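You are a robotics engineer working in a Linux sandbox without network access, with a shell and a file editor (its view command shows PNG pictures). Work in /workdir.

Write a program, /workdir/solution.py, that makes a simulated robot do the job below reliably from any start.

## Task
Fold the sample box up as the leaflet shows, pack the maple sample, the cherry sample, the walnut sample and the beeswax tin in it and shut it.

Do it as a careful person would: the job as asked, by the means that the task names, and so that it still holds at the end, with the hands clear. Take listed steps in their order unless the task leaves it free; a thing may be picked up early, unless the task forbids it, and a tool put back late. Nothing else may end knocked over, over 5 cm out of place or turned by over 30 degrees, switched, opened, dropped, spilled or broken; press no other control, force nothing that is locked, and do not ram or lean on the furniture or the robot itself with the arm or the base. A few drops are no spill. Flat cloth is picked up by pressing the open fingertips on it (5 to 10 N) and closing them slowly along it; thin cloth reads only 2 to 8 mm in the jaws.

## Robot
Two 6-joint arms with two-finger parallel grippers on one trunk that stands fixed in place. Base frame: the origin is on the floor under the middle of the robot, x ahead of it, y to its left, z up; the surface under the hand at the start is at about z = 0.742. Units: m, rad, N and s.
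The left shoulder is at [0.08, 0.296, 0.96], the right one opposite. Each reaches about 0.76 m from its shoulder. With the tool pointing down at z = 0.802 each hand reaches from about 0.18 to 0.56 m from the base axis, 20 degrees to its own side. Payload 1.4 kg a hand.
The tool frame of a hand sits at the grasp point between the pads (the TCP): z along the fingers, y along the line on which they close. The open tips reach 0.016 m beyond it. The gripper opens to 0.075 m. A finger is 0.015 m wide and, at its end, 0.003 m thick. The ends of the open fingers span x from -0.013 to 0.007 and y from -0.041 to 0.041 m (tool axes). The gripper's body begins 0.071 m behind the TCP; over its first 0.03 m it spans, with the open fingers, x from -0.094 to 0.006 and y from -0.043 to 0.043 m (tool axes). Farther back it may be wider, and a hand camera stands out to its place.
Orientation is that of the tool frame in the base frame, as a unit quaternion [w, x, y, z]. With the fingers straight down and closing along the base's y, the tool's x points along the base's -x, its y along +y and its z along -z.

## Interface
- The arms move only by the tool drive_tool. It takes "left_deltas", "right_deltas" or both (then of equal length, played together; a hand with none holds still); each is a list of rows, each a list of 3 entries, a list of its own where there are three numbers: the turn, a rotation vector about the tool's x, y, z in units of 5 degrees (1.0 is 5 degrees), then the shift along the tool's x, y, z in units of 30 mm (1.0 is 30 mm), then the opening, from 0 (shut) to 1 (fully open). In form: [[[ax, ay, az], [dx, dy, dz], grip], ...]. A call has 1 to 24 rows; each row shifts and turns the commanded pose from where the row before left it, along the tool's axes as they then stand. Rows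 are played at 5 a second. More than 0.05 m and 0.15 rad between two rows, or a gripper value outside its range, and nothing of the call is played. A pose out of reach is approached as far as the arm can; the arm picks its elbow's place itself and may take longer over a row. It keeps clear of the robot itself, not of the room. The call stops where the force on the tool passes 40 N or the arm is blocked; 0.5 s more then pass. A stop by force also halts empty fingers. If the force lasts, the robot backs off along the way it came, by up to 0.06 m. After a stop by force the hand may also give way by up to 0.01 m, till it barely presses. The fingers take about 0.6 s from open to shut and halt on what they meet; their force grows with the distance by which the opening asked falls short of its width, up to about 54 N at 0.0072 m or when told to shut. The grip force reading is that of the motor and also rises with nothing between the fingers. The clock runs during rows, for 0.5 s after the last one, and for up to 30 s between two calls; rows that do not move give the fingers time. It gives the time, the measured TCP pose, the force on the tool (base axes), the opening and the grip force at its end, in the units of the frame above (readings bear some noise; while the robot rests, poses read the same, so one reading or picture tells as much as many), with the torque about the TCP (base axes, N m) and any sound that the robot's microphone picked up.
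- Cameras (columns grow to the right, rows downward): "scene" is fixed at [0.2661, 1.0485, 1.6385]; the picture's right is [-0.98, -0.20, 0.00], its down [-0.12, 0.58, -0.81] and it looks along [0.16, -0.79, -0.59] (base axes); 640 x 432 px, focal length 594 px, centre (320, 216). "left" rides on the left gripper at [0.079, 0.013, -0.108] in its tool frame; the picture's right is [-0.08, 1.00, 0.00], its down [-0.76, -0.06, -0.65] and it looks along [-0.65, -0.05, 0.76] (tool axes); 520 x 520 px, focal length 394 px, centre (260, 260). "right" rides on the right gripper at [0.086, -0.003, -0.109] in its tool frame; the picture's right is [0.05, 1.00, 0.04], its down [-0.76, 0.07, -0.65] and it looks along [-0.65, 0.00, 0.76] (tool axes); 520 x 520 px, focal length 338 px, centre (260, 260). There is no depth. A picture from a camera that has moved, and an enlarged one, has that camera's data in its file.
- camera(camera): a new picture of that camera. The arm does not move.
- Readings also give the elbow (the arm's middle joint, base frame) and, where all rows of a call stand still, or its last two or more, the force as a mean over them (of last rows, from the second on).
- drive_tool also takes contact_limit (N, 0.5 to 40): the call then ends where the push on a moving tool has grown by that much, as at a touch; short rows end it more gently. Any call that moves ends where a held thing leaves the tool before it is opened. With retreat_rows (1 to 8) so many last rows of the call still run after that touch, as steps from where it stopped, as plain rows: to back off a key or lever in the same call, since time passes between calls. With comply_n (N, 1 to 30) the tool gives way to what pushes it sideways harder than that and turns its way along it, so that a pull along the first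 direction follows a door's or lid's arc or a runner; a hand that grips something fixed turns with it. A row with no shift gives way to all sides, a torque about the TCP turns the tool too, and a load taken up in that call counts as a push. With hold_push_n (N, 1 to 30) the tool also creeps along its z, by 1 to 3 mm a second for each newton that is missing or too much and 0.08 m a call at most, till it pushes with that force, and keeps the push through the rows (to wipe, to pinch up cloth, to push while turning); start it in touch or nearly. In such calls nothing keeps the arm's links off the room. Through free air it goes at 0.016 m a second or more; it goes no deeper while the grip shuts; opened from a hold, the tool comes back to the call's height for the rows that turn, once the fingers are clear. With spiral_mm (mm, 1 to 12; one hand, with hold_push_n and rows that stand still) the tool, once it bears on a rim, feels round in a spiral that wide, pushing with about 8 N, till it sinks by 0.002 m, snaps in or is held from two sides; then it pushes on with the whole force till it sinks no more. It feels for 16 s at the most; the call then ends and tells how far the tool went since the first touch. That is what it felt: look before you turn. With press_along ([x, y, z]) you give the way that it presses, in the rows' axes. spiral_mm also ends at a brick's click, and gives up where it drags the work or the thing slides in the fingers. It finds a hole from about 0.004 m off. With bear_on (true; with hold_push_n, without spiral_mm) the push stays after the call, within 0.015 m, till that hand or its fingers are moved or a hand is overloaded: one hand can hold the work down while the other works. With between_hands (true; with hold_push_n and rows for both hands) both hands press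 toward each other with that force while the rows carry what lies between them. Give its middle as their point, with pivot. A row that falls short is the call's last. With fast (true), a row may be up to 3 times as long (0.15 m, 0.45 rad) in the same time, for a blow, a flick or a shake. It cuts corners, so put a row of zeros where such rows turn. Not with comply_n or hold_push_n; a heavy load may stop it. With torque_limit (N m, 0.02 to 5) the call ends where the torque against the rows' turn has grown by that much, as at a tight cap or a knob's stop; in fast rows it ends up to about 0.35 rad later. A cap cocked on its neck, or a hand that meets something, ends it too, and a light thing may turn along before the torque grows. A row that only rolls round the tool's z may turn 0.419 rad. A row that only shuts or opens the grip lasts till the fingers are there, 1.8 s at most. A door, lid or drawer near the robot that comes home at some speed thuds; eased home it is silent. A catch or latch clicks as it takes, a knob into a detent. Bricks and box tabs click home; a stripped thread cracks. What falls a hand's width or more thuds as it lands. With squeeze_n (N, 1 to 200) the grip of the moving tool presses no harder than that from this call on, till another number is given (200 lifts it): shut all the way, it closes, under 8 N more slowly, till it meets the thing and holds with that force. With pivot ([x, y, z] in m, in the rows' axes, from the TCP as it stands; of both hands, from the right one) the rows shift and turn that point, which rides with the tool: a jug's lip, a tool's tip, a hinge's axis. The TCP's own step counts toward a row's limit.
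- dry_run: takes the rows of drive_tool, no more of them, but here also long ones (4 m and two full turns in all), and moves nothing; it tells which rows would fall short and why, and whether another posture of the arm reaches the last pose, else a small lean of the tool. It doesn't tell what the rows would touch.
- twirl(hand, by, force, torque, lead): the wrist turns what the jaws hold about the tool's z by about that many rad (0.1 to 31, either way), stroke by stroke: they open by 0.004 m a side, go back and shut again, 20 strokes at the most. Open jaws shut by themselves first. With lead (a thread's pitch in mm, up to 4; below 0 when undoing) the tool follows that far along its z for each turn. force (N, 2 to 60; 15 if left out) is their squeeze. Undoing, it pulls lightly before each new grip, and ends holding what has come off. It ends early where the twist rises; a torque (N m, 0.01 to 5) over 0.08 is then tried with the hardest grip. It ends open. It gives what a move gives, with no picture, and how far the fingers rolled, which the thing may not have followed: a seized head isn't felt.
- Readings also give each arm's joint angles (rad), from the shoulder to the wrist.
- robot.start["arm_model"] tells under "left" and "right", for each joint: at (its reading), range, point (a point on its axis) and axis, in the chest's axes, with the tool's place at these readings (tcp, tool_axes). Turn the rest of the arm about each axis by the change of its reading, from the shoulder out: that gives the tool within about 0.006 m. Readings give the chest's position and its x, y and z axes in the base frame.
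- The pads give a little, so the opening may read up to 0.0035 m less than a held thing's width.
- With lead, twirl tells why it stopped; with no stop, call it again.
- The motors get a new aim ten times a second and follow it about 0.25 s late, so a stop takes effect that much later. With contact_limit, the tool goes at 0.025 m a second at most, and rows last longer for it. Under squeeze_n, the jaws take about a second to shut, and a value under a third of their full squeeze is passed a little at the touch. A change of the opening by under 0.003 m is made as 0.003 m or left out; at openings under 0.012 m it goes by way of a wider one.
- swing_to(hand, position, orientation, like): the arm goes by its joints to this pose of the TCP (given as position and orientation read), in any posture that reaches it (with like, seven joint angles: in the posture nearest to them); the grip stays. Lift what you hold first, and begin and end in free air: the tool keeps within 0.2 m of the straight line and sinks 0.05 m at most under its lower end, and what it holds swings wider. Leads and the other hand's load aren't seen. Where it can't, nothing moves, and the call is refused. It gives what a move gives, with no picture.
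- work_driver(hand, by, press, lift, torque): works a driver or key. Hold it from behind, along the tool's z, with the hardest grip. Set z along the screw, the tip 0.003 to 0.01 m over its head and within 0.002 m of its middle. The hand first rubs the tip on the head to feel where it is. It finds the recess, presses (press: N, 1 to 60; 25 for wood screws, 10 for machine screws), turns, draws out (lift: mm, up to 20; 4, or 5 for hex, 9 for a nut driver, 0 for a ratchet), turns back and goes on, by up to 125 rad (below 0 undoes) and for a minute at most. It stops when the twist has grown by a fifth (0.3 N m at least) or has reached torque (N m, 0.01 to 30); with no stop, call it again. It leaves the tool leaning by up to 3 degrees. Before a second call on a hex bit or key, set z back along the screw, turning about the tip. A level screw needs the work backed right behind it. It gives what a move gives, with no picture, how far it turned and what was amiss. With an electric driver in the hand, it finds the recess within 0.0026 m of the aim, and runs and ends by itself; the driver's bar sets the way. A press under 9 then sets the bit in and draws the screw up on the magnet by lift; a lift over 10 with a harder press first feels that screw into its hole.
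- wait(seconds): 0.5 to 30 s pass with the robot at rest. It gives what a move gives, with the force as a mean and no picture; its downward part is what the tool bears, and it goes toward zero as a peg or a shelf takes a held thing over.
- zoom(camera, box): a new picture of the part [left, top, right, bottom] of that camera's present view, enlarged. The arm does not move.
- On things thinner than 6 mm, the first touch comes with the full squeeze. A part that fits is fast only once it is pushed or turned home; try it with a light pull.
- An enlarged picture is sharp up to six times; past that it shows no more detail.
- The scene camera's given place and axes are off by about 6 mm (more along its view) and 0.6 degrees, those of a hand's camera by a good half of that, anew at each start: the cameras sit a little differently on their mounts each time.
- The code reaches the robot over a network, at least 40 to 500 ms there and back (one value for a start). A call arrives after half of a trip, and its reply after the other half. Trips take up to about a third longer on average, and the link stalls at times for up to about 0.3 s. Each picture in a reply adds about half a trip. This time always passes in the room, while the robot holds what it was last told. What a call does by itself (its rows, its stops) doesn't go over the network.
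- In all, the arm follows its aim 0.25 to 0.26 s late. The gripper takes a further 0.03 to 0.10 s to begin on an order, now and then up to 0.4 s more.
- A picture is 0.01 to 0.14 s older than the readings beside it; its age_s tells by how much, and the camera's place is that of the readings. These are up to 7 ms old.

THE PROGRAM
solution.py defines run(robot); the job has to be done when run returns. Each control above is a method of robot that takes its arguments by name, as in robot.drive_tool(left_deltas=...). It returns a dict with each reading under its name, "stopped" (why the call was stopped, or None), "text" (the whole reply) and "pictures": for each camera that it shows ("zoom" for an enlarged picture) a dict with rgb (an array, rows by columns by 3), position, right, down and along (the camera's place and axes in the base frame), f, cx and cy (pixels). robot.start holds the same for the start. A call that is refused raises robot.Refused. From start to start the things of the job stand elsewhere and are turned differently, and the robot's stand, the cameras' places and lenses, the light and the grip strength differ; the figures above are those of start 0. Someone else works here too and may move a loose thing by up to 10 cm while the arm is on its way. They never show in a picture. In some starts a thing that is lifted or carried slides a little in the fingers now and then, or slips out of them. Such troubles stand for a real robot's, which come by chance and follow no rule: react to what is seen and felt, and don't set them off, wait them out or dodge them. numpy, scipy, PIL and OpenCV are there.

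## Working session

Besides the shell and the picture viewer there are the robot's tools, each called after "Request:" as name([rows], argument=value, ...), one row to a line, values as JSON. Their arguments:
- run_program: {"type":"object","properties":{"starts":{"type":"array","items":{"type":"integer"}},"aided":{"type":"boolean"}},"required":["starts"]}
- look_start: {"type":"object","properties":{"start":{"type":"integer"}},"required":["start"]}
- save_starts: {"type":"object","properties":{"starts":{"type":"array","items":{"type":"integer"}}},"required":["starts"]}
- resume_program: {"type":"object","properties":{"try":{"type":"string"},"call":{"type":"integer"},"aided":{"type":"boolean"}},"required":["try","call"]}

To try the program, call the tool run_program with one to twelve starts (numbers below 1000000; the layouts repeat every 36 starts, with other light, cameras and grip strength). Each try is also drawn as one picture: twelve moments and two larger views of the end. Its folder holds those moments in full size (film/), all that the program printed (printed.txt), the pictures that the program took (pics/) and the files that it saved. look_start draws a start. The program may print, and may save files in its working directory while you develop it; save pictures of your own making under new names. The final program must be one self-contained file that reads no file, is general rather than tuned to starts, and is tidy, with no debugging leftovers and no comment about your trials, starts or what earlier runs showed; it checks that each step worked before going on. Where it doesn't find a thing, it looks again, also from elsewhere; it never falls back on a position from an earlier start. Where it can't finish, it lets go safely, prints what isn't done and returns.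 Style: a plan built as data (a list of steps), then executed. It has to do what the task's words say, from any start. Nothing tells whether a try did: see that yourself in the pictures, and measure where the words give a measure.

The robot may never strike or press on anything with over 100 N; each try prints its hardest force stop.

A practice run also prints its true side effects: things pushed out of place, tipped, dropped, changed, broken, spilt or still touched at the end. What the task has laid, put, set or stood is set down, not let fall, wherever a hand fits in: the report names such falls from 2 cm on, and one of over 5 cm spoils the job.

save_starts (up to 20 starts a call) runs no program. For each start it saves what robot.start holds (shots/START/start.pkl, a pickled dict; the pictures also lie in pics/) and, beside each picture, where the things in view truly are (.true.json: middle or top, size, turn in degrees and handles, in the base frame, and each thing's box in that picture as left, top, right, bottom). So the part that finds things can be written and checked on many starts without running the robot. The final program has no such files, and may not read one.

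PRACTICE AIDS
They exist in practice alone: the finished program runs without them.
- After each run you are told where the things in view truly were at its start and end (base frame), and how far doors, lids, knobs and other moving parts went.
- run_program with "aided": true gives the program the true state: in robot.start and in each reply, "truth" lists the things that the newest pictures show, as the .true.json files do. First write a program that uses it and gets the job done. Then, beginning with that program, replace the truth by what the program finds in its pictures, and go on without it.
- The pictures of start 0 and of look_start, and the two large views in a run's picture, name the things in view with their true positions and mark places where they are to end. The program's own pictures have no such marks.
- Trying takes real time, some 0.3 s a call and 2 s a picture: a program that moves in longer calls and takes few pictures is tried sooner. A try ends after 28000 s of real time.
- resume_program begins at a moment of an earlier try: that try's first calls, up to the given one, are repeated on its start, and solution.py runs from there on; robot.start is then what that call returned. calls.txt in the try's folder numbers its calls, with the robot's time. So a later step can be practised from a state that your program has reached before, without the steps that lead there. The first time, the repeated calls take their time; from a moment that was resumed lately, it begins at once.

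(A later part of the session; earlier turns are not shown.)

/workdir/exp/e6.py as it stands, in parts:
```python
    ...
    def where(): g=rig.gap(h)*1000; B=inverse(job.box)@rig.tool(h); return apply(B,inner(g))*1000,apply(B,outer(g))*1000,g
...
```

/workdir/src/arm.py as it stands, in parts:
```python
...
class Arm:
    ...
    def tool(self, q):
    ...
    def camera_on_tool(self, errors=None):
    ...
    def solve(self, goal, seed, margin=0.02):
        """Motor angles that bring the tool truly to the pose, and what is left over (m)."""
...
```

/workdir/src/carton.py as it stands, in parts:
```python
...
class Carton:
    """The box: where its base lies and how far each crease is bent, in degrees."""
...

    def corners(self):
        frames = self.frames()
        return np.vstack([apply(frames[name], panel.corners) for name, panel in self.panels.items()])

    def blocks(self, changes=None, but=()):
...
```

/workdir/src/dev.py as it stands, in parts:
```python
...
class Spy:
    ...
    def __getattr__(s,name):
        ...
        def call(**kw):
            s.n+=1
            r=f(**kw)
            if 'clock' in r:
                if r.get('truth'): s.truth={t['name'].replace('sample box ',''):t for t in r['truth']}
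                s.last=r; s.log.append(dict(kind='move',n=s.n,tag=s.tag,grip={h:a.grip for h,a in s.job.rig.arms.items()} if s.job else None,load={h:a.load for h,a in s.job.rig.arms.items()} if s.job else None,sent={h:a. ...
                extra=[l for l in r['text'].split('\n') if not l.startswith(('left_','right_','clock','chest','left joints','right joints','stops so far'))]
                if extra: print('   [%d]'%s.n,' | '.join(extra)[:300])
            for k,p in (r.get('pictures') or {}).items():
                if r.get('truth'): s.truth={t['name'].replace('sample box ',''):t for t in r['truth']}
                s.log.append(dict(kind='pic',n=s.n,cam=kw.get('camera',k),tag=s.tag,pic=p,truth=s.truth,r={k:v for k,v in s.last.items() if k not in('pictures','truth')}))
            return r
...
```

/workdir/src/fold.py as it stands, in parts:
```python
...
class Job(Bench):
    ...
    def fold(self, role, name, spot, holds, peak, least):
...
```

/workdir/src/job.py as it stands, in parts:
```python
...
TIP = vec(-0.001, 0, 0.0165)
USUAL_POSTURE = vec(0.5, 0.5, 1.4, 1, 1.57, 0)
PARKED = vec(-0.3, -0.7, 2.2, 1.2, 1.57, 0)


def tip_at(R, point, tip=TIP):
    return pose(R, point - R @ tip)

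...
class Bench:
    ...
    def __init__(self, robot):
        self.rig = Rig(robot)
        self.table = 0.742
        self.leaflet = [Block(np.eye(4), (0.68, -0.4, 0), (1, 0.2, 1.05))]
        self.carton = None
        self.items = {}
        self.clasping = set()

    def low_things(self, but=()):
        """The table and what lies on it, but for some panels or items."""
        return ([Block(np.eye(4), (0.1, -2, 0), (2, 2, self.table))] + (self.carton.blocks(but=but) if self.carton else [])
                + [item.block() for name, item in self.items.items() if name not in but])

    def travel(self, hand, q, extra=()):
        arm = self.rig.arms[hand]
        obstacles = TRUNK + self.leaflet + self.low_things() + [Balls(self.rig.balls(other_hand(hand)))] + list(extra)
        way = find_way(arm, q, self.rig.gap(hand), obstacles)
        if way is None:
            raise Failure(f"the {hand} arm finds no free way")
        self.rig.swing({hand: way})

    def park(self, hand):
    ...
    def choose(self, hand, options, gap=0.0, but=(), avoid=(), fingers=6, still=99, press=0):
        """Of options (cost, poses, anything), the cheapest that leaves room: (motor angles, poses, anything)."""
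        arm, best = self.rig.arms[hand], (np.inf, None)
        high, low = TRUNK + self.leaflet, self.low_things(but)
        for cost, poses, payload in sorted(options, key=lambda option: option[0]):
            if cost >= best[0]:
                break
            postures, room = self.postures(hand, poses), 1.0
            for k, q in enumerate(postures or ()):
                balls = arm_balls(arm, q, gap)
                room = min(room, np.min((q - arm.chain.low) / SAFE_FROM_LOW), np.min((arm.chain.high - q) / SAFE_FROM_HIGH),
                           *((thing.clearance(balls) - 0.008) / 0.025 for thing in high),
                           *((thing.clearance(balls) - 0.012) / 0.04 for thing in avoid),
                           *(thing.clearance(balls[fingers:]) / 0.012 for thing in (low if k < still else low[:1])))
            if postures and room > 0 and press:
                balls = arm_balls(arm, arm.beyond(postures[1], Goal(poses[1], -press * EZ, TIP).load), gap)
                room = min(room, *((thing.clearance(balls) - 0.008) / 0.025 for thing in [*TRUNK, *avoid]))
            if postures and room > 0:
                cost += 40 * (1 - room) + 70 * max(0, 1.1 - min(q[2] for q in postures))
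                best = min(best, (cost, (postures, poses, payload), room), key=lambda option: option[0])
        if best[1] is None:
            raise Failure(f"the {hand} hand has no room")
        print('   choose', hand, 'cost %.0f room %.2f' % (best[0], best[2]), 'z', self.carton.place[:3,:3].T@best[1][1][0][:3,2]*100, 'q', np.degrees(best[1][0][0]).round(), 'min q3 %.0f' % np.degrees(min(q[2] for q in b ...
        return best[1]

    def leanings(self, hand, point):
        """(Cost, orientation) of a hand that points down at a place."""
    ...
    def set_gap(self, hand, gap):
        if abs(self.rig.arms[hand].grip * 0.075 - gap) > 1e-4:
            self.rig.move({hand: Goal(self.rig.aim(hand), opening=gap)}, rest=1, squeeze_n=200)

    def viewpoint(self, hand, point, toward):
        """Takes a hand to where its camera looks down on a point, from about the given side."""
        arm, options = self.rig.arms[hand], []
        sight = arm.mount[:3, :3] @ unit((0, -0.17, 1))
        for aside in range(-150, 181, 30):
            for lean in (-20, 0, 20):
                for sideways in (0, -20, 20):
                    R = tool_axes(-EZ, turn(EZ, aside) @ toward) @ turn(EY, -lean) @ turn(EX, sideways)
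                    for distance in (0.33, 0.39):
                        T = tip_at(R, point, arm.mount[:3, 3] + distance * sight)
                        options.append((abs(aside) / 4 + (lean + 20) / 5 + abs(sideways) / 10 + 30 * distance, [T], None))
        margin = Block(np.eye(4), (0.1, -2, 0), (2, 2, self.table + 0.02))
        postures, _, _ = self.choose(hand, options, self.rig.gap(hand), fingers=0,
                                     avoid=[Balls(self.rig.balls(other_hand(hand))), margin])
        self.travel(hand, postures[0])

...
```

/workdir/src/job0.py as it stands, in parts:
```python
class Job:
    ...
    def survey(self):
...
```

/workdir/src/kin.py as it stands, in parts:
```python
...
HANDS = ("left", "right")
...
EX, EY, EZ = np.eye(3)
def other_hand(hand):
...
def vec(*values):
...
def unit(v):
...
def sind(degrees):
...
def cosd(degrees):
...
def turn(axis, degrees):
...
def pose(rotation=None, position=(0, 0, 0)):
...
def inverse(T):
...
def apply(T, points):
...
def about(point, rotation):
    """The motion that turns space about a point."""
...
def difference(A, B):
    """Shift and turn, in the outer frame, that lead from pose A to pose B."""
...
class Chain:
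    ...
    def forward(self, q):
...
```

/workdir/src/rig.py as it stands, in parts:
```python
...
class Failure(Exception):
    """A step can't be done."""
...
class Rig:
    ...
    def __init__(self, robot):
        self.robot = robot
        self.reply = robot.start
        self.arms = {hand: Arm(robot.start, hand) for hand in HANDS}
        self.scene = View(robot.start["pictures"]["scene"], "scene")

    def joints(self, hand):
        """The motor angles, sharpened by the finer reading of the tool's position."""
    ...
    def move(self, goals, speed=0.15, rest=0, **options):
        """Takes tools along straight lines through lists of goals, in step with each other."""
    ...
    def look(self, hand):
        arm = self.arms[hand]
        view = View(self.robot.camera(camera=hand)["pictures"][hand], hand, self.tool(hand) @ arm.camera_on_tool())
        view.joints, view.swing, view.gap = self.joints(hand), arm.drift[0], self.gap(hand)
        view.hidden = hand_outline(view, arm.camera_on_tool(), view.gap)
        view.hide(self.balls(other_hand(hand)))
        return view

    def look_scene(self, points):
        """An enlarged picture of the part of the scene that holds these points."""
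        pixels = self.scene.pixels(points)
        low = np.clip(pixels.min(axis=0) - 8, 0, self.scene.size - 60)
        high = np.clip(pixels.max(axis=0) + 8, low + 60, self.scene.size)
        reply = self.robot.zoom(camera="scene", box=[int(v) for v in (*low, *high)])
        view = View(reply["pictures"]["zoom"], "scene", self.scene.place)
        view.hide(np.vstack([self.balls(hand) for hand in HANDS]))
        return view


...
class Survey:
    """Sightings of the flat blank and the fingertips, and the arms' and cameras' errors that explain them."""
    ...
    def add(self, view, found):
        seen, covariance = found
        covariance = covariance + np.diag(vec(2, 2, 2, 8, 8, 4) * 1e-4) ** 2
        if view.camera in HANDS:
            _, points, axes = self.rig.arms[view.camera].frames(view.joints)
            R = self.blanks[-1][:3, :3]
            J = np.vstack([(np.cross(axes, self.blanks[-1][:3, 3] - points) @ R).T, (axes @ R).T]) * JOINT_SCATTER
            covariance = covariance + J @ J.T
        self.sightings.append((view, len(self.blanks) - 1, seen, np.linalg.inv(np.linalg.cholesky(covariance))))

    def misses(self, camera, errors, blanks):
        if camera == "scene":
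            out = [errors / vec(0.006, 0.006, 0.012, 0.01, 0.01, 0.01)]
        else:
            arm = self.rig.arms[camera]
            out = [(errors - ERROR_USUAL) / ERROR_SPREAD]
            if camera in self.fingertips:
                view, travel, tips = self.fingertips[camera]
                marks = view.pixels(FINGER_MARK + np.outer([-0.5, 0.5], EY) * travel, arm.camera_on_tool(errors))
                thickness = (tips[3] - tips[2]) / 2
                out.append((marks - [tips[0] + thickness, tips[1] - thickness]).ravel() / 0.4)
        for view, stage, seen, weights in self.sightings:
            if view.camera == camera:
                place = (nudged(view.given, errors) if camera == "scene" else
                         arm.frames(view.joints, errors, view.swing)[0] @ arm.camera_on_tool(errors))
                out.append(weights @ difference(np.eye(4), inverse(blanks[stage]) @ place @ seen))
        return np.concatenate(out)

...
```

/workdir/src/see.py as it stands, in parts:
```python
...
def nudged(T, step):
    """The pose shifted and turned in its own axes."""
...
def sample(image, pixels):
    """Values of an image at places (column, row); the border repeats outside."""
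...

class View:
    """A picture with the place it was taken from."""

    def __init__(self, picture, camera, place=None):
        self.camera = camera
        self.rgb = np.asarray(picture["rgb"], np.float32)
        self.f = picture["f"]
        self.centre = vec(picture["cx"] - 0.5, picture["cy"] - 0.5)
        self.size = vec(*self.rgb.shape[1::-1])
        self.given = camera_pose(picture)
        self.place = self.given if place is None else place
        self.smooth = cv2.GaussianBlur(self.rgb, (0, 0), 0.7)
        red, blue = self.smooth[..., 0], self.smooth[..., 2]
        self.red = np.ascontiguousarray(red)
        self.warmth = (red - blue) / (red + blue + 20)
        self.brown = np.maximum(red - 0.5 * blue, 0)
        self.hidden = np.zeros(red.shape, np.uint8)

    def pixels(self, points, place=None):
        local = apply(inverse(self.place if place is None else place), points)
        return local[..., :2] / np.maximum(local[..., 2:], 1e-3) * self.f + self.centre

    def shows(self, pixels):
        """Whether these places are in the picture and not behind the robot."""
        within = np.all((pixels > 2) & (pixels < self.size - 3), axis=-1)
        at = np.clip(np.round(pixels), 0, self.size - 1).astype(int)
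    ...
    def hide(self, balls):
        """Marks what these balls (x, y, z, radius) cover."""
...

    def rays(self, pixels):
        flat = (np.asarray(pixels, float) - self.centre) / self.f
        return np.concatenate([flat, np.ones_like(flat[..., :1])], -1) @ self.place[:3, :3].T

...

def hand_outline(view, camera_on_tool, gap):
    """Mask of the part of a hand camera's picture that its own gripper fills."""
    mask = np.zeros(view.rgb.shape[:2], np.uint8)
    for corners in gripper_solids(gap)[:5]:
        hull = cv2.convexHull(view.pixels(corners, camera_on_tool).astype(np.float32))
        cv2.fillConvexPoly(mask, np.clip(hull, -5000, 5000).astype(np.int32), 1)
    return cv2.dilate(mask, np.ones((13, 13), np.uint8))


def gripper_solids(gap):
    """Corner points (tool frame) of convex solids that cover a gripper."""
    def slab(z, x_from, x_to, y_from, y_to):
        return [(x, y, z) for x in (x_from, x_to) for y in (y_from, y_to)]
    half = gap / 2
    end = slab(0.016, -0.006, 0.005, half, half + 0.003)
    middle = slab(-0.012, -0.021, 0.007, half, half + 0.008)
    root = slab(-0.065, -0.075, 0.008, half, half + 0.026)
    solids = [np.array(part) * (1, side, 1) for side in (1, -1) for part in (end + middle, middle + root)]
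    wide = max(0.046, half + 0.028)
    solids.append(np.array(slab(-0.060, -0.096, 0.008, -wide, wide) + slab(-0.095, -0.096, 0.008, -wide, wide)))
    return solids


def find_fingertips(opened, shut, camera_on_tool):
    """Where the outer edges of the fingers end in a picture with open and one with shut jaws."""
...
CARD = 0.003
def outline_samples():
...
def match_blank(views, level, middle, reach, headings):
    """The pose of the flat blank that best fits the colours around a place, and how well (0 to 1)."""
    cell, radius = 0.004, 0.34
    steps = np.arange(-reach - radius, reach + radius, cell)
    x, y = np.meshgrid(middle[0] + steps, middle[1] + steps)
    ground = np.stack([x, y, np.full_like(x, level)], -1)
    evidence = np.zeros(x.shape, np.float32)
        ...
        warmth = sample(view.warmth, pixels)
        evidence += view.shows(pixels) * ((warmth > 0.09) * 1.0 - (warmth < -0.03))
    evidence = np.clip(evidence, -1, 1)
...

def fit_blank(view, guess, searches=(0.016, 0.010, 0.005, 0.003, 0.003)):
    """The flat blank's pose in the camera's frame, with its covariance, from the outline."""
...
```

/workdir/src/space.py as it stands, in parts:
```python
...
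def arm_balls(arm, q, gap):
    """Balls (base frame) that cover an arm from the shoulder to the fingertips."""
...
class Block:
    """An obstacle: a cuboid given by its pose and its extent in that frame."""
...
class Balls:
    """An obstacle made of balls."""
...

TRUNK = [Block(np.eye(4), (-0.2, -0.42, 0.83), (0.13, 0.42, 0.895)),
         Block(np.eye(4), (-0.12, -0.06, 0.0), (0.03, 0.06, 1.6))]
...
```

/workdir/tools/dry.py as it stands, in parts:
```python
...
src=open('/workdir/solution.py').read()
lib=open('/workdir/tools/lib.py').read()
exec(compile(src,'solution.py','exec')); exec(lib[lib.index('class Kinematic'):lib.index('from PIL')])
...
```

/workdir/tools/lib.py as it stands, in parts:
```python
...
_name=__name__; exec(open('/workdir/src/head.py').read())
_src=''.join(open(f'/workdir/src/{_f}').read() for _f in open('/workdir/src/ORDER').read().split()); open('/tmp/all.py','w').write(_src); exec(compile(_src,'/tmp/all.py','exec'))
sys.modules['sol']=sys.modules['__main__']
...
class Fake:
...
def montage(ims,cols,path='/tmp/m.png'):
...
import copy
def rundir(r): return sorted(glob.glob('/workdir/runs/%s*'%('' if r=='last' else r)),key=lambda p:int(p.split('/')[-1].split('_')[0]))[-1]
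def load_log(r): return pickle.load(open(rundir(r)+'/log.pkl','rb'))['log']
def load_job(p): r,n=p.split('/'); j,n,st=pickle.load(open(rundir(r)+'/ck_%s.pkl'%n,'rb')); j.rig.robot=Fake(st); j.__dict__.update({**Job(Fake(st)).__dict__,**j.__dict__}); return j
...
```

View /tmp/m.png

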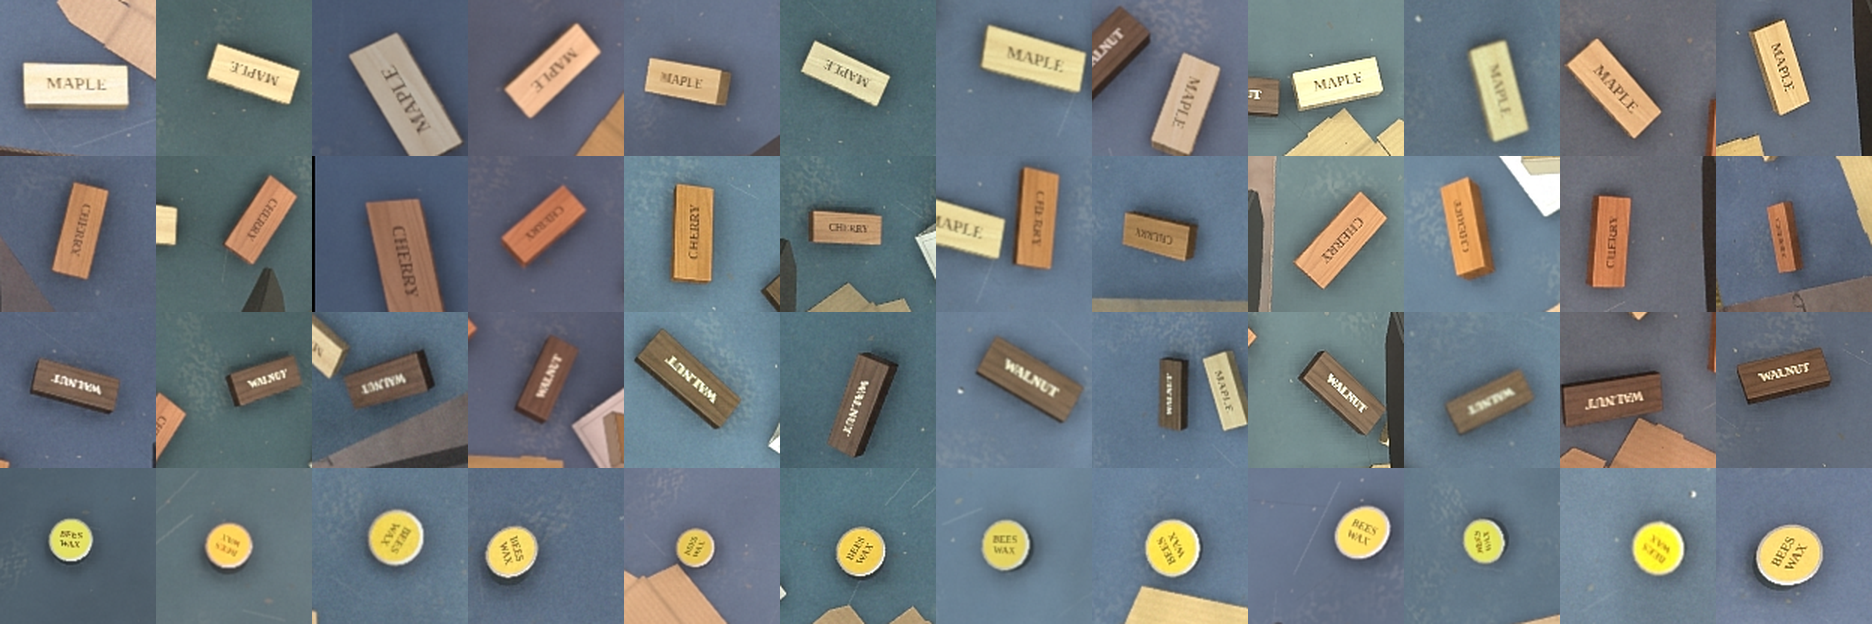

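```bash
cd /workdir
python3 - <<'E'
import re
p='/workdir/src/see.py'; s=open(p).read()
s=s.replace('''    def __init__(self, picture, camera, place=None):''','''    def __init__(self, picture, camera, place=None, tint=USUAL_TINT):''')
s=s.replace('''        self.warmth = (red - blue) / (red + blue + 20)
        self.brown = np.maximum(red - 0.5 * blue, 0)
        self.hidden = np.zeros(red.shape, np.uint8)
''','''        self.brown = np.maximum(red - 0.5 * blue, 0)
        self.hidden = np.zeros(red.shape, np.uint8)
        self.balance(tint)

    def balance(self, tint):
        """Reckons the pixels' warmth, given that of the table and of the card in this camera."""
        red, blue = self.smooth[..., 0], self.smooth[..., 2]
        share = ((red - blue) / (red + blue + 20) - tint[0]) / (tint[1] - tint[0])
        self.warmth = (USUAL_TINT[0] + share * (USUAL_TINT[1] - USUAL_TINT[0])).astype(np.float32)
''')
s=s.replace('''class View:
''','''USUAL_TINT = (-0.14, 0.24)


class View:
''')
s=s.replace('''    def rays(self, pixels):''','''    def hide_solids(self, solids, margin, place=None):
        """Marks what these convex solids, given by their corners, cover, and so many pixels around."""
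        for corners in solids:
            hull = np.clip(cv2.convexHull(self.pixels(corners, place).astype(np.float32)), -5000, 5000).astype(np.int32)
            cv2.fillConvexPoly(self.hidden, hull, 1)
            cv2.polylines(self.hidden, [hull], True, 1, 2 * margin)

    def rays(self, pixels):''')
a=s.index('def hand_outline'); b=s.index('def gripper_solids'); s=s[:a]+s[b:]
s=s.replace("((warmth > 0.09) * 1.0 - (warmth < -0.03))","((warmth > 0.09) * 1.0 - (warmth < 0.01))")
open(p,'w').write(s)
p='/workdir/src/rig.py'; s=open(p).read()
s=s.replace('''        self.scene = View(robot.start["pictures"]["scene"], "scene")
''','''        self.scene = View(robot.start["pictures"]["scene"], "scene")
        self.tints = dict.fromkeys(("scene", *HANDS), USUAL_TINT)
''')
s=s.replace('''        view = View(self.robot.camera(camera=hand)["pictures"][hand], hand, self.tool(hand) @ arm.camera_on_tool())''','''        picture = self.robot.camera(camera=hand)["pictures"][hand]
        view = View(picture, hand, self.tool(hand) @ arm.camera_on_tool(), self.tints[hand])''')
s=s.replace('''        view.hidden = hand_outline(view, arm.camera_on_tool(), view.gap)
''','''        view.hide_solids(gripper_solids(view.gap), 6, arm.camera_on_tool())
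''')
s=s.replace('''"scene", self.scene.place)''','''"scene", self.scene.place, self.tints["scene"])''')
s=s.replace('''        self.sightings.append((view, len''','''        self.sightings.append((view.without_picture(), len''')
s=s.replace('''                place = (nudged(view.given, errors) if camera == "scene" else
                         arm.frames(view.joints, errors, view.swing)[0] @ arm.camera_on_tool(errors))
                out.append(weights @ difference(np.eye(4), inverse(blanks[stage]) @ place @ seen))''','''                out.append(weights @ difference(np.eye(4), inverse(blanks[stage]) @ self.place_of(view, errors) @ seen))''')
s=s.replace('''    def misses(self, camera, errors, blanks):''','''    def place_of(self, view, errors=None):
        """Where a picture was truly taken from."""
        if view.camera == "scene":
            return nudged(view.given, self.scene_error if errors is None else errors)
        arm = self.rig.arms[view.camera]
        return arm.frames(view.joints, errors, view.swing)[0] @ arm.camera_on_tool(errors)

    def misses(self, camera, errors, blanks):''')
open(p,'w').write(s)
p='/workdir/src/see.py'; s=open(p).read()
s=s.replace('''    def pixels(self, points, place=None):''','''    def without_picture(self):
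        bare = copy.copy(self)
        bare.rgb = bare.smooth = bare.red = bare.brown = bare.warmth = bare.hidden = None
        return bare

    def pixels(self, points, place=None):''')
open(p,'w').write(s)
E
cat > src/items.py <<'E'


# ---------------------------------------------------------------- the table and the things on it

CELL = 0.004
GROUND = np.stack(np.meshgrid(np.arange(0.08, 1.0, CELL), np.arange(-0.8, 0.8, CELL), 0.0, indexing="ij"), -1)[:, :, 0]
SAMPLES = ("maple sample", "cherry sample", "walnut sample")
TIN = "beeswax tin"


def disc(diameter):
    return cv2.getStructuringElement(cv2.MORPH_ELLIPSE, (int(diameter / CELL) | 1,) * 2)


def cells(points):
    """Row and column in GROUND under these points."""
    return np.clip(np.round((points[..., :2] - GROUND[0, 0, :2]) / CELL), 0, vec(*GROUND.shape[:2]) - 1).astype(np.int32)


def largest_patch(mask, least_width):
    mask = cv2.morphologyEx(mask.astype(np.uint8), cv2.MORPH_OPEN, disc(least_width))
    _, labels = cv2.connectedComponents(mask)
    return labels == 1 + np.argmax(np.bincount(labels.ravel(), minlength=2)[1:])


def cells_within(points):
    """Mask of the cells inside the convex hull of these points."""
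    mask = np.zeros(GROUND.shape[:2], np.uint8)
    return cv2.fillConvexPoly(mask, cv2.convexHull(np.ascontiguousarray(cells(points)[:, ::-1])), 1)


class Tabletop:
    """A map of the table: how far each place is from its rim and from the leaflet, which is an obstacle."""

    def __init__(self, views, level, blank):
        bare, other = np.zeros((2, *GROUND.shape[:2]))
        for view in views:
            pixels = view.pixels(GROUND + level * EZ)
            shown, cold = view.shows(pixels), sample(view.warmth, pixels) < -0.075
            bare, other = bare + (shown & cold), other + (shown & ~cold)
        card = cv2.dilate(cells_within(apply(blank, outline_samples()[0])), disc(0.02)) > 0
        table = largest_patch((bare > other) | card, 0.03) & ~card
        if not table.any():
            raise Failure("the table isn't seen")
        table = cells_within(GROUND[table])
        self.from_rim = cv2.distanceTransform(table, cv2.DIST_L2, 5) * CELL
        leaflet = largest_patch((table > 0) & ~card & (4 * bare < other), 0.05)
        self.from_leaflet = cv2.distanceTransform(np.uint8(~leaflet), cv2.DIST_L2, 5) * CELL - 0.01
        self.top = level + 0.3

    def clearance(self, balls):
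        aside = self.from_leaflet[tuple(cells(balls).T)]
        return np.min(np.hypot(np.maximum(aside, 0), np.maximum(balls[:, 2] - self.top, 0)) - balls[:, 3])


class Item:
    """A thing to pack: a sample or the round tin, with the pose of the middle of its underside."""

    def __init__(self, is_round, place):
        self.is_round, self.place = is_round, place
        self.usual = vec(0.05, 0.05, 0.019) if is_round else vec(0.1, 0.04, 0.018)
        self.size = self.usual
        self.quality, self.colour = 0.0, np.ones(3)

    def block(self):
        return Block(self.place, self.size * (-0.5, -0.5, 0), self.size * (0.5, 0.5, 1))

    def balls(self, place=None):
        """Balls that about cover it."""
        spots = [(0, 0)] if self.is_round else [(x, y) for x in (-0.4, -0.13, 0.13, 0.4) for y in (-0.25, 0.25)]
        spots += [(0.28 * cosd(angle), 0.28 * sind(angle)) for angle in range(0, 360, 60) if self.is_round]
        points = apply(self.place if place is None else place, np.array([(x, y, 0.7) for x, y in spots]) * self.size)
        return np.column_stack([points, np.full(len(points), 0.0125)])

    def distance(self, other):
        return np.linalg.norm(self.place[:2, 3] - other.place[:2, 3])

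    def rim(self):
        """Marks round the top, as shares of its size, and the way outward at each."""
        if self.is_round:
            out = np.array([(cosd(angle), sind(angle), 0) for angle in range(0, 360, 9)])
            return out / 2 + EZ, out
        marks = [(side * way / 2 + run * np.cross(EZ, way) + EZ, side * way) for way, count in ((EX, 8), (EY, 14))
                 for side in (1, -1) for run in np.linspace(-0.42, 0.42, count)]
        return map(np.array, zip(*marks))

    def fit(self, view):
        """Fits place and size to the edges in a picture, and notes how well that went and the top's colour."""
        marks, out = self.rim()
        eye = apply(inverse(self.place), view.place[:3, 3])
        facing = (np.sum((eye - marks * self.size) * out, axis=1) > 0.15 * eye[2]) & (not self.is_round)
        marks, out = np.vstack([marks, marks[facing] - EZ]), np.vstack([out, out[facing]])

        def placed(step):
            return nudged(self.place, vec(step[0], step[1], 0, 0, 0, step[2] / 0.04)), self.usual * (1 + step[3] / 0.04)

        def contrast(step, widths):
            place, size = placed(step)
            pixels = view.pixels(apply(place, (marks * size)[:, None] + out[:, None] * np.outer((1, -1), widths).reshape(-1, 1)))
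            outer, inner = np.split(sample(view.smooth, pixels), 2, axis=1)
            change = np.linalg.norm((outer - inner) / (outer + inner + 20), axis=2)
            return np.tanh(change / 0.2).mean(axis=1)[view.shows(pixels).all(axis=1)]

        step = np.zeros(4)
        for width in (0.003, 0.0015, 0.0007, 0.0003):
            moves = [vec(*move) * width for move in itertools.product((0, -1, 1), repeat=4) if np.count_nonzero(move) < 3]
            for _ in range(6):
                options = [step + move for move in moves if abs(step[3] + move[3]) < 0.006 and not (self.is_round and move[2])]
                best = int(np.argmax([contrast(option, (0.0008, 0.001 + width, 0.001 + 2 * width)).sum() for option in options]))
                step = options[best]
                if best == 0:
                    break
        self.quality = np.sum(contrast(step, (0.002,)) > 0.3) / len(marks)
        self.place, self.size = placed(step)
        top, around = (np.median(sample(view.smooth, view.pixels(apply(self.place, marks * self.size + out * run))), axis=0)
                       for run in (-0.007, 0.02))
        self.colour = top / (around + 5)


def spot_items(view, level):
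    """The samples and tins that a picture shows lying on the table."""
    pixels = view.pixels(GROUND + (level + 0.012) * EZ)
    shown, warmth = view.shows(pixels), sample(view.warmth, pixels)
    shown &= np.linalg.norm(GROUND[..., :2] - view.place[:2, 3], axis=-1) < 2 * (view.place[2, 3] - level)
    warm, cold = (np.float32(shown * np.clip(share, 0, 1)) for share in ((warmth + 0.07) / 0.07, (-0.03 - warmth) / 0.05))
    offsets = np.stack(np.meshgrid(*[np.arange(-22, 23) * CELL] * 2, indexing="ij"), -1)
    found = []
    for is_round, headings in ((False, range(0, 180, 10)), (True, (0,))):
        scores = []
        for heading in headings:
            beyond = (np.linalg.norm(offsets, axis=-1) - 0.025 if is_round else
                      np.max(np.abs(offsets @ turn(EZ, heading)[:2, :2]) - (0.05, 0.02), axis=-1))
            inside, ring = (cv2.filter2D(values, -1, np.float32(kernel / kernel.sum())) for values, kernel in
                            ((warm, beyond < -0.003), (cold, np.abs(beyond - 0.013) < 0.008)))
            scores.append(np.where(inside > 0.8, 2 * inside + ring - 2, 0))
        best, heading = np.max(scores, axis=0), np.argmax(scores, axis=0)
        while best.max() > 0.55:
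            at = np.unravel_index(best.argmax(), best.shape)
            item = Item(is_round, pose(turn(EZ, headings[heading[at]]), GROUND[at] + level * EZ))
            item.fit(view)
            best[np.linalg.norm(GROUND - GROUND[at], axis=-1) < 0.035] = 0
            yellow = item.colour[1] > 1.5 * item.colour[2]
            if item.quality > 0.7 and (yellow or not is_round) and all(
                    other.block().clearance(item.balls()) > -0.012 for other in found):
                item.quality -= np.linalg.norm(view.place[:3, 3] - item.place[:3, 3]) / view.f * 100
                found.append(item)
    return found
E
cat > src/survey.py <<'E'

    # ------------------------------------------------------------ learning the arms' errors and the table

    def overview(self, hands, jitter=0.0):
        """Pictures of the whole table from high above."""
        views = []
        for hand in hands:
            self.set_gap(hand, 0.075)
            for q in OVERVIEW:
                self.travel(hand, q + jitter * vec(-1, 0, 0, 0, -0.5, 2))
                views.append(self.rig.look(hand))
            self.park(hand)
        return views + [self.rig.look_scene(GROUND[30:190:10, 25:380:10].reshape(-1, 3) + self.table * EZ)]

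    def find_blank(self, views):
        """The rough pose of the flat blank; learns the cameras' tints from it."""
        blank, _ = match_blank(views, self.table, (0.45, 0), 0.3, range(0, 360, 4))
        around = GROUND[cv2.dilate(cells_within(apply(blank, outline_samples()[0])), disc(0.12)) > 0] + self.table * EZ
        for camera in self.rig.tints:
            own = [view for view in views if view.camera == camera]
            for view in own:
                view.balance(USUAL_TINT)
            warmth = np.concatenate([sample(view.warmth, view.pixels(around))[view.shows(view.pixels(around))] for view in own])
            if len(warmth) > 2000 and np.ptp(np.percentile(warmth, (15, 80))) > 0.15:
                self.rig.tints[camera] = np.percentile(warmth, (15, 80))
            for view in own:
                view.balance(self.rig.tints[camera])
        ways_round = [blank, blank @ about(vec(0, 0.06, 0), turn(EZ, 180))]
        return max(ways_round, key=lambda guess: sum(match_near(view, guess)[1] for view in views))

    def survey_postures(self, hand, blank, count):
        """Postures, as unlike each other and the earlier ones as may be, from which a hand sees much of the blank."""
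        arm, random = self.rig.arms[hand], np.random.default_rng(1)
        points, other = apply(blank, outline_samples()[0]), Balls(self.rig.balls(other_hand(hand)))
        view = View(self.rig.robot.start["pictures"][hand], hand)
        view.hide_solids(gripper_solids(0), 6, arm.mount)
        found = []
        for _ in range(12000):
            q = random.uniform((-0.5, -0.2, 0.35, -0.2, 0.7, -1.9), (1.4, 1.45, 2.4, 1.5, 2.4, 1.9))
            T = arm.chain.forward(q)
            if not 0.08 < T[2, 3] - self.table < 0.18 or np.linalg.norm(T[:2, 3] - points.mean(axis=0)[:2]) > 0.28:
                continue
            seen = points[view.shows(view.pixels(points, T @ arm.mount))]
            if len(seen) > 170 and np.linalg.svd(seen - seen.mean(axis=0), compute_uv=False)[1] > 0.07 * len(seen) ** 0.5:
                balls = arm_balls(arm, q, 0)
                if (min(thing.clearance(balls) for thing in TRUNK) > 0.01
                        and min(thing.clearance(balls) for thing in self.low_things()[:1] + [self.tabletop, other]) > 0.06):
                    found.append(q)
        earlier = [arm.aim] + [view.joints for view, *_ in self.survey.sightings if view.camera == hand]
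        rest, order = [], [arm.aim]
        for _ in range(min(count, len(found))):
            rest.append(found[np.argmax(cdist(found, earlier + rest, w=vec(3, 3, 2, 2, 3, 0.5)).min(axis=1))])
        while rest:
            order.append(rest.pop(np.argmin(cdist(rest, order[-1:]))))
        print('candidates', len(found)) #D
        return order[1:]

    def sight(self, views):
        """Adds pictures of the flat blank to the survey."""
        for view in views:
            blank = self.survey.blanks[-1]
            found = fit_blank(view, match_near(view, blank)[0])
            if found:
                d = difference(blank, view.place @ found[0]); print(view.camera[0], (d[:3]*1000).round(), np.degrees(d[3:]), end='; ') #D
                self.survey.add(view, found)
            else: print('no', view.camera[0], end='; ') #D
        self.survey.solve()
        self.table = self.survey.blanks[-1][2, 3] - CARD / 2

    def tour(self, hand, count):
        self.set_gap(hand, 0)
        for q in self.survey_postures(hand, self.survey.blanks[-1], count):
            self.travel(hand, q, [floor(self.table + 0.035)])
            self.sight([self.rig.look(hand)])
        self.park(hand)

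    def sight_fingertips(self, hand):
        """Adds to the survey where a hand's camera sees the fingertips, against the blank."""
        arm = self.rig.arms[hand]
        for lidward, height in ((0.05, 0.085), (0.15, 0.085), (0, 0.11), (0.1, 0.11)):
            point = apply(self.survey.blanks[-1], (0, lidward, 0))
            sight = unit(TIP - arm.mount[:3, 3])
            options = [(cost, [tip_at(R, point + R @ sight * height / (R @ sight)[2])], None)
                       for cost, R in self.leanings(hand, point) if (R @ sight)[2] < -0.4]
            self.travel(hand, self.choose(hand, options, 0.075, avoid=[self.tabletop])[0][0], [floor(self.table + 0.035)])
            self.set_gap(hand, 0.075)
            opened = self.rig.look(hand)
            self.set_gap(hand, 0)
            shut = self.rig.look(hand)
            tips = find_fingertips(opened, shut, arm.mount)
            if tips is not None:
                self.survey.fingertips[hand] = (opened.without_picture(), opened.gap - shut.gap, tips)
                self.sight([shut])
                return
        raise Failure(f"the {hand} camera doesn't see the fingertips")

    def map_table(self, views):
        for view in views:
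            view.place = self.survey.place_of(view)
        self.tabletop = Tabletop(views, self.table, self.survey.blanks[-1])

    def look_around(self):
        """Finds the blank, learns from it where the arms and cameras truly are, and finds the things to pack."""
        views = []
        for hand in sorted(HANDS, key=lambda hand: -abs(self.rig.tool(hand)[1, 3])):
            self.park(hand)
        for jitter in (0, 0.15, 0.3):
            views += self.overview(HANDS, jitter)
            self.survey = Survey(self.rig, self.find_blank(views))
            self.sight(views)
            if len(self.survey.sightings) > 2:
                break
        else:
            raise Failure("the blank isn't found")
        self.map_table(views)
        for hand in HANDS:
            self.sight_fingertips(hand)
            self.tour(hand, 5)
        self.carton = Carton(self.survey.blanks[-1])
        self.map_table(views)
        for jitter in (0.2, 0.35, None):
            if self.name_items(views):
                return
            if jitter:
                views += self.overview(HANDS, jitter)
        raise Failure("not all things to pack are found")

    def items_in(self, views):
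        """The things that these pictures show on the table, the best seen first."""
        found = []
        for view in views:
            view.hide_solids(self.carton.solids(), 2)
            found += spot_items(view, self.table)
        distinct = []
        for item in sorted(found, key=lambda item: -item.quality):
            on_table = self.tabletop.from_rim[tuple(cells(item.place[:3, 3]))] > 0
            if on_table and all(item.distance(other) > 0.035 for other in distinct):
                distinct.append(item)
        return distinct

    def name_items(self, views):
        """Tells the things to pack apart, if all of them are seen."""
        found = self.items_in(views)
        samples, tins = ([item for item in found if item.is_round == kind] for kind in (False, True))
        if len(samples) < 3 or not tins:
            return False
        maple = max(samples[:3], key=lambda item: item.colour[1])
        walnut, cherry = sorted((item for item in samples[:3] if item is not maple), key=lambda item: item.colour[0])
        self.items = dict(zip((*SAMPLES, TIN), (maple, cherry, walnut, tins[0])))
        return True

    def recalibrate(self):
        self.survey.blanks.append(self.carton.place)
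        for hand in HANDS:
            self.park(hand)
        self.sight([self.rig.look_scene(self.carton.corners())])
        for hand in HANDS:
            self.tour(hand, 7)
        self.carton.place = self.survey.blanks[-1]
E
python3 - <<'E'
p='/workdir/src/see.py'; s=open(p).read()
s=s.replace('''def fit_blank(''','''def match_near(view, blank):
    heading = np.degrees(np.arctan2(blank[1, 0], blank[0, 0]))
    return match_blank([view], blank[2, 3], apply(blank, (0, 0.07, 0)), 0.07, heading + np.arange(-12, 13, 2))


def fit_blank(''')
open(p,'w').write(s)
p='/workdir/src/carton.py'; s=open(p).read()
s=s.replace('''    def corners(self):
        frames = self.frames()
        return np.vstack([apply(frames[name], panel.corners) for name, panel in self.panels.items()])
''','''    def solids(self):
        frames = self.frames()
        return [apply(frames[name], panel.corners) for name, panel in self.panels.items()]

    def corners(self):
        return np.vstack(self.solids())
''')
open(p,'w').write(s)
p='/workdir/src/space.py'; s=open(p).read()
s=s.replace('''TRUNK = [''','''def floor(level):
    """The obstacle that fills everything ahead of the robot up to a level."""
    return Block(np.eye(4), (0.1, -2, 0), (2, 2, level))


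TRUNK = [''')
open(p,'w').write(s)
p='/workdir/src/job.py'; s=open(p).read()
s=s.replace('''self.leaflet = [Block(np.eye(4), (0.68, -0.4, 0), (1, 0.2, 1.05))]''','''self.tabletop = Block(np.eye(4), (0.6, -0.5, 0), (1, 0.4, 1.1))''')
s=s.replace('TRUNK + self.leaflet','TRUNK + [self.tabletop]')
s=s.replace('Block(np.eye(4), (0.1, -2, 0), (2, 2, self.table))','floor(self.table)').replace('Block(np.eye(4), (0.1, -2, 0), (2, 2, self.table + 0.02))','floor(self.table + 0.02)')
s=s.replace('''1.57, 0)


def tip_at''','''1.57, 0)
OVERVIEW = [vec(1.2, -0.4, 1.8, 1.3, 2.1, -1.8), vec(0.8, -0.4, 1.4, 1.3, 1.4, -1.7), vec(0.4, 0.1, 1.0, 1.3, 1.9, -1.9),
            vec(0.3, -0.1, 1.4, 1.4, 2.2, -1.9), vec(-0.2, -0.5, 1.9, 1.3, 2.2, -1.7)]


def tip_at''')
s=s.replace("self.carton.place[:3,:3].T@best[1][1][0][:3,2]*100","best[1][1][0][:3,2]*100")
s=s.replace("opening=gap)}, rest=1, squeeze_n=200)","opening=gap)}, rest=2, squeeze_n=200)")
open(p,'w').write(s)
open('/workdir/src/ORDER','w').write('kin.py see.py arm.py rig.py space.py items.py carton.py job.py survey.py fold.py\n')
E
cat > tools/over.py <<'E'
exec(open('/workdir/tools/lib.py').read())
def replay_views(job,D,n=99):
    views=[]
    for e in [e for e in D['log'] if e['kind']=='pic'][:n]:
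        job.rig.reply=e['r']
        if e['cam']=='scene':
            v=View(e['pic'],'scene'); v.hide(np.vstack([job.rig.balls(h) for h in HANDS]))
        else:
            job.rig.robot.camera=lambda camera: dict(pictures={camera:e['pic']}); v=job.rig.look(e['cam'])
        views.append(v)
    return views
tiles=[]
for d in sorted(glob.glob('/workdir/runs/%s*'%sys.argv[1])):
    D=pickle.load(open(d+'/log.pkl','rb')); job=Job(Fake(D['start'])); T={}
    for e in D['log'][::-1]:
        if e['kind']=='pic': T.update(e['truth'])
    views=replay_views(job,D,11); t0=time.time()
    job.survey=Survey(job.rig,job.find_blank(views)); _p=print; print=lambda *a,**k:0; job.sight(views); print=_p; job.map_table(views); job.carton=Carton(job.survey.blanks[-1]); t1=time.time()
    found=job.items_in(views); t2=time.time(); ok=job.name_items(views)
    print(d[-2:],len(job.survey.sightings),'blank',((job.carton.place[:3,3]-T['sample box']['centre'])*1000).round(),len(found),ok,'%.1f %.1f'%(t1-t0,t2-t1),*['%s %s %.0f %.0f q%.2f'%(n[:2],((i.place[:2,3]-T[n]['centre'][:2])*1000).round(),0 if i.is_round else (np.degrees(np.arctan2(i.place[1,0],i.place[0,0]))-T[n]['yaw']+90)%180-90,1000*(i.size[0]-T[n]['size'][0]),i.quality) for n,i in job.items.items()])
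    if len(sys.argv)>2: print('      ',[i.colour for i in job.items.values()])
    im=np.zeros(GROUND.shape,np.uint8); im[job.tabletop.from_rim>0]=(60,90,130); im[job.tabletop.from_leaflet<0]=255; im[cells_within(job.carton.corners())>0]=(200,150,80)
    for i in found: im[cells_within(i.balls())>0]=(255,0,0)
    tiles.append(Image.fromarray(im[::-1,::-1]))
montage(tiles,4)
E
python3 tools/over.py 072 1
```

```text
36 9 blank [-2.  3.  1.] 5 True 2.1 3.6 ma [-1.  1.] -0 0 q0.85 ch [-2.  1.] -0 -1 q0.84 wa [-3.  0.] 1 -2 q0.83 be [-3.  4.] 0 -0 q0.81
       [array([2.32, 2.01, 1.52], dtype=float32), array([2.18, 1.43, 0.83], dtype=float32), array([1.32, 0.94, 0.65], dtype=float32), array([2.69, 2.25, 0.94], dtype=float32)]
39 8 blank [-7. -1.  4.] 4 True 2.0 3.6 ma [-6. -2.] -1 1 q0.82 ch [-6. -1.] 0 1 q0.81 wa [-6. -1.] 0 -0 q0.78 be [-8.  2.] 0 1 q0.82
       [array([2.48, 2.01, 1.61], dtype=float32), array([2.37, 1.37, 1.  ], dtype=float32), array([1.45, 0.92, 0.73], dtype=float32), array([2.5 , 1.8 , 0.77], dtype=float32)]
42 9 blank [-5.  3.  3.] 5 True 2.1 4.1 ma [-4.  0.] 0 -1 q0.86 ch [-6. -1.] 0 -1 q0.84 wa [-4. -1.] 0 -3 q0.82 be [-6.  4.] 0 -0 q0.85
       [array([2.25, 1.81, 1.32], dtype=float32), array([1.93, 1.2 , 0.76], dtype=float32), array([1.27, 0.83, 0.61], dtype=float32), array([2.38, 1.82, 0.77], dtype=float32)]
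43 8 blank [-5. -2.  2.] 4 True 2.2 4.1 ma [-5. -4.] 0 -1 q0.84 ch [-6. -5.] -1 -1 q0.80 wa [-7. -6.] -0 -4 q0.79 be [-6. -1.] 0 1 q0.82
       [array([2.55, 1.99, 1.34], dtype=float32), array([2.13, 1.27, 0.77], dtype=float32), array([1.21, 0.82, 0.58], dtype=float32), array([2.62, 1.99, 0.85], dtype=float32)]
45 9 blank [ 1. -3.  1.] 5 True 2.1 4.1 ma [ 1. -6.] 0 -1 q0.77 ch [ 2. -5.] -0 -1 q0.83 wa [ 1. -4.] -0 -1 q0.82 be [ 0. -2.] 0 0 q0.81
       [array([2.24, 1.74, 1.1 ], dtype=float32), array([1.86, 1.11, 0.58], dtype=float32), array([1.07, 0.72, 0.48], dtype=float32), array([2.06, 1.68, 0.72], dtype=float32)]
46 8 blank [ 4. -2.  3.] 5 True 1.9 3.3 ma [ 4. -4.] -0 1 q0.82 ch [ 5. -4.] -0 -0 q0.80 wa [ 4. -1.] 0 -1 q0.82 be [ 2. -1.] 0 -0 q0.83
       [array([2.72, 2.03, 1.54], dtype=float32), array([2.16, 1.34, 0.92], dtype=float32), array([1.36, 0.87, 0.67], dtype=float32), array([2.69, 1.76, 0.67], dtype=float32)]
53 9 blank [-9. -1.  5.] 5 True 2.0 3.7 ma [-13.  -1.] 0 -0 q0.83 ch [-13.  -1.] 1 -1 q0.82 wa [-12.  -3.] 1 -2 q0.84 be [-7.  2.] 0 1 q0.85
       [array([2.25, 1.8 , 1.17], dtype=float32), array([1.85, 1.12, 0.59], dtype=float32), array([1.1 , 0.78, 0.53], dtype=float32), array([2.04, 1.58, 0.66], dtype=float32)]
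55 9 blank [-5.  4.  4.] 5 True 2.0 3.6 ma [-6.  3.] 0 0 q0.84 ch [-7.  2.] -0 -1 q0.81 wa [-7.  4.] 1 -1 q0.84 be [-3.  6.] 0 -0 q0.86
       [array([1.96, 1.59, 1.15], dtype=float32), array([1.74, 1.12, 0.63], dtype=float32), array([1.01, 0.7 , 0.49], dtype=float32), array([2.31, 1.76, 0.56], dtype=float32)]
57 8 blank [3. 2. 3.] 4 True 1.9 4.5 ma [2. 2.] 0 0 q0.82 ch [1. 0.] 1 0 q0.84 wa [2. 1.] 1 -1 q0.82 be [2. 3.] 0 0 q0.82
       [array([2.11, 1.81, 1.46], dtype=float32), array([1.98, 1.24, 0.88], dtype=float32), array([1.23, 0.89, 0.71], dtype=float32), array([2.29, 1.95, 0.82], dtype=float32)]
60 9 blank [2. 3. 6.] 5 True 2.0 3.6 ma [ 3. -1.] -1 1 q0.84 ch [2. 4.] 0 0 q0.79 wa [1. 1.] -0 -1 q0.83 be [-4.  3.] 0 1 q0.83
       [array([2.26, 1.88, 1.27], dtype=float32), array([2.08, 1.22, 0.6 ], dtype=float32), array([1.21, 0.86, 0.59], dtype=float32), array([2.17, 1.85, 0.72], dtype=float32)]
62 8 blank [10.  1. -1.] 5 True 2.0 3.7 ma [13. -2.] -1 0 q0.85 ch [12. -2.] -0 -0 q0.84 wa [11. -2.] -0 -1 q0.80 be [11.  3.] 0 0 q0.85
       [array([2.2 , 1.75, 1.18], dtype=float32), array([1.82, 1.12, 0.66], dtype=float32), array([1.1 , 0.79, 0.59], dtype=float32), array([2.15, 1.86, 0.39], dtype=float32)]
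69 10 blank [ 2. -3.  4.] 5 True 2.1 4.0 ma [ 2. -5.] -0 -1 q0.82 ch [ 3. -5.] 0 -1 q0.82 wa [ 1. -5.] 0 -2 q0.80 be [ 0. -2.] 0 -1 q0.84
       [array([2.34, 1.83, 1.13], dtype=float32), array([1.96, 1.22, 0.75], dtype=float32), array([1.16, 0.78, 0.51], dtype=float32), array([2.19, 1.73, 0.8 ], dtype=float32)]
```

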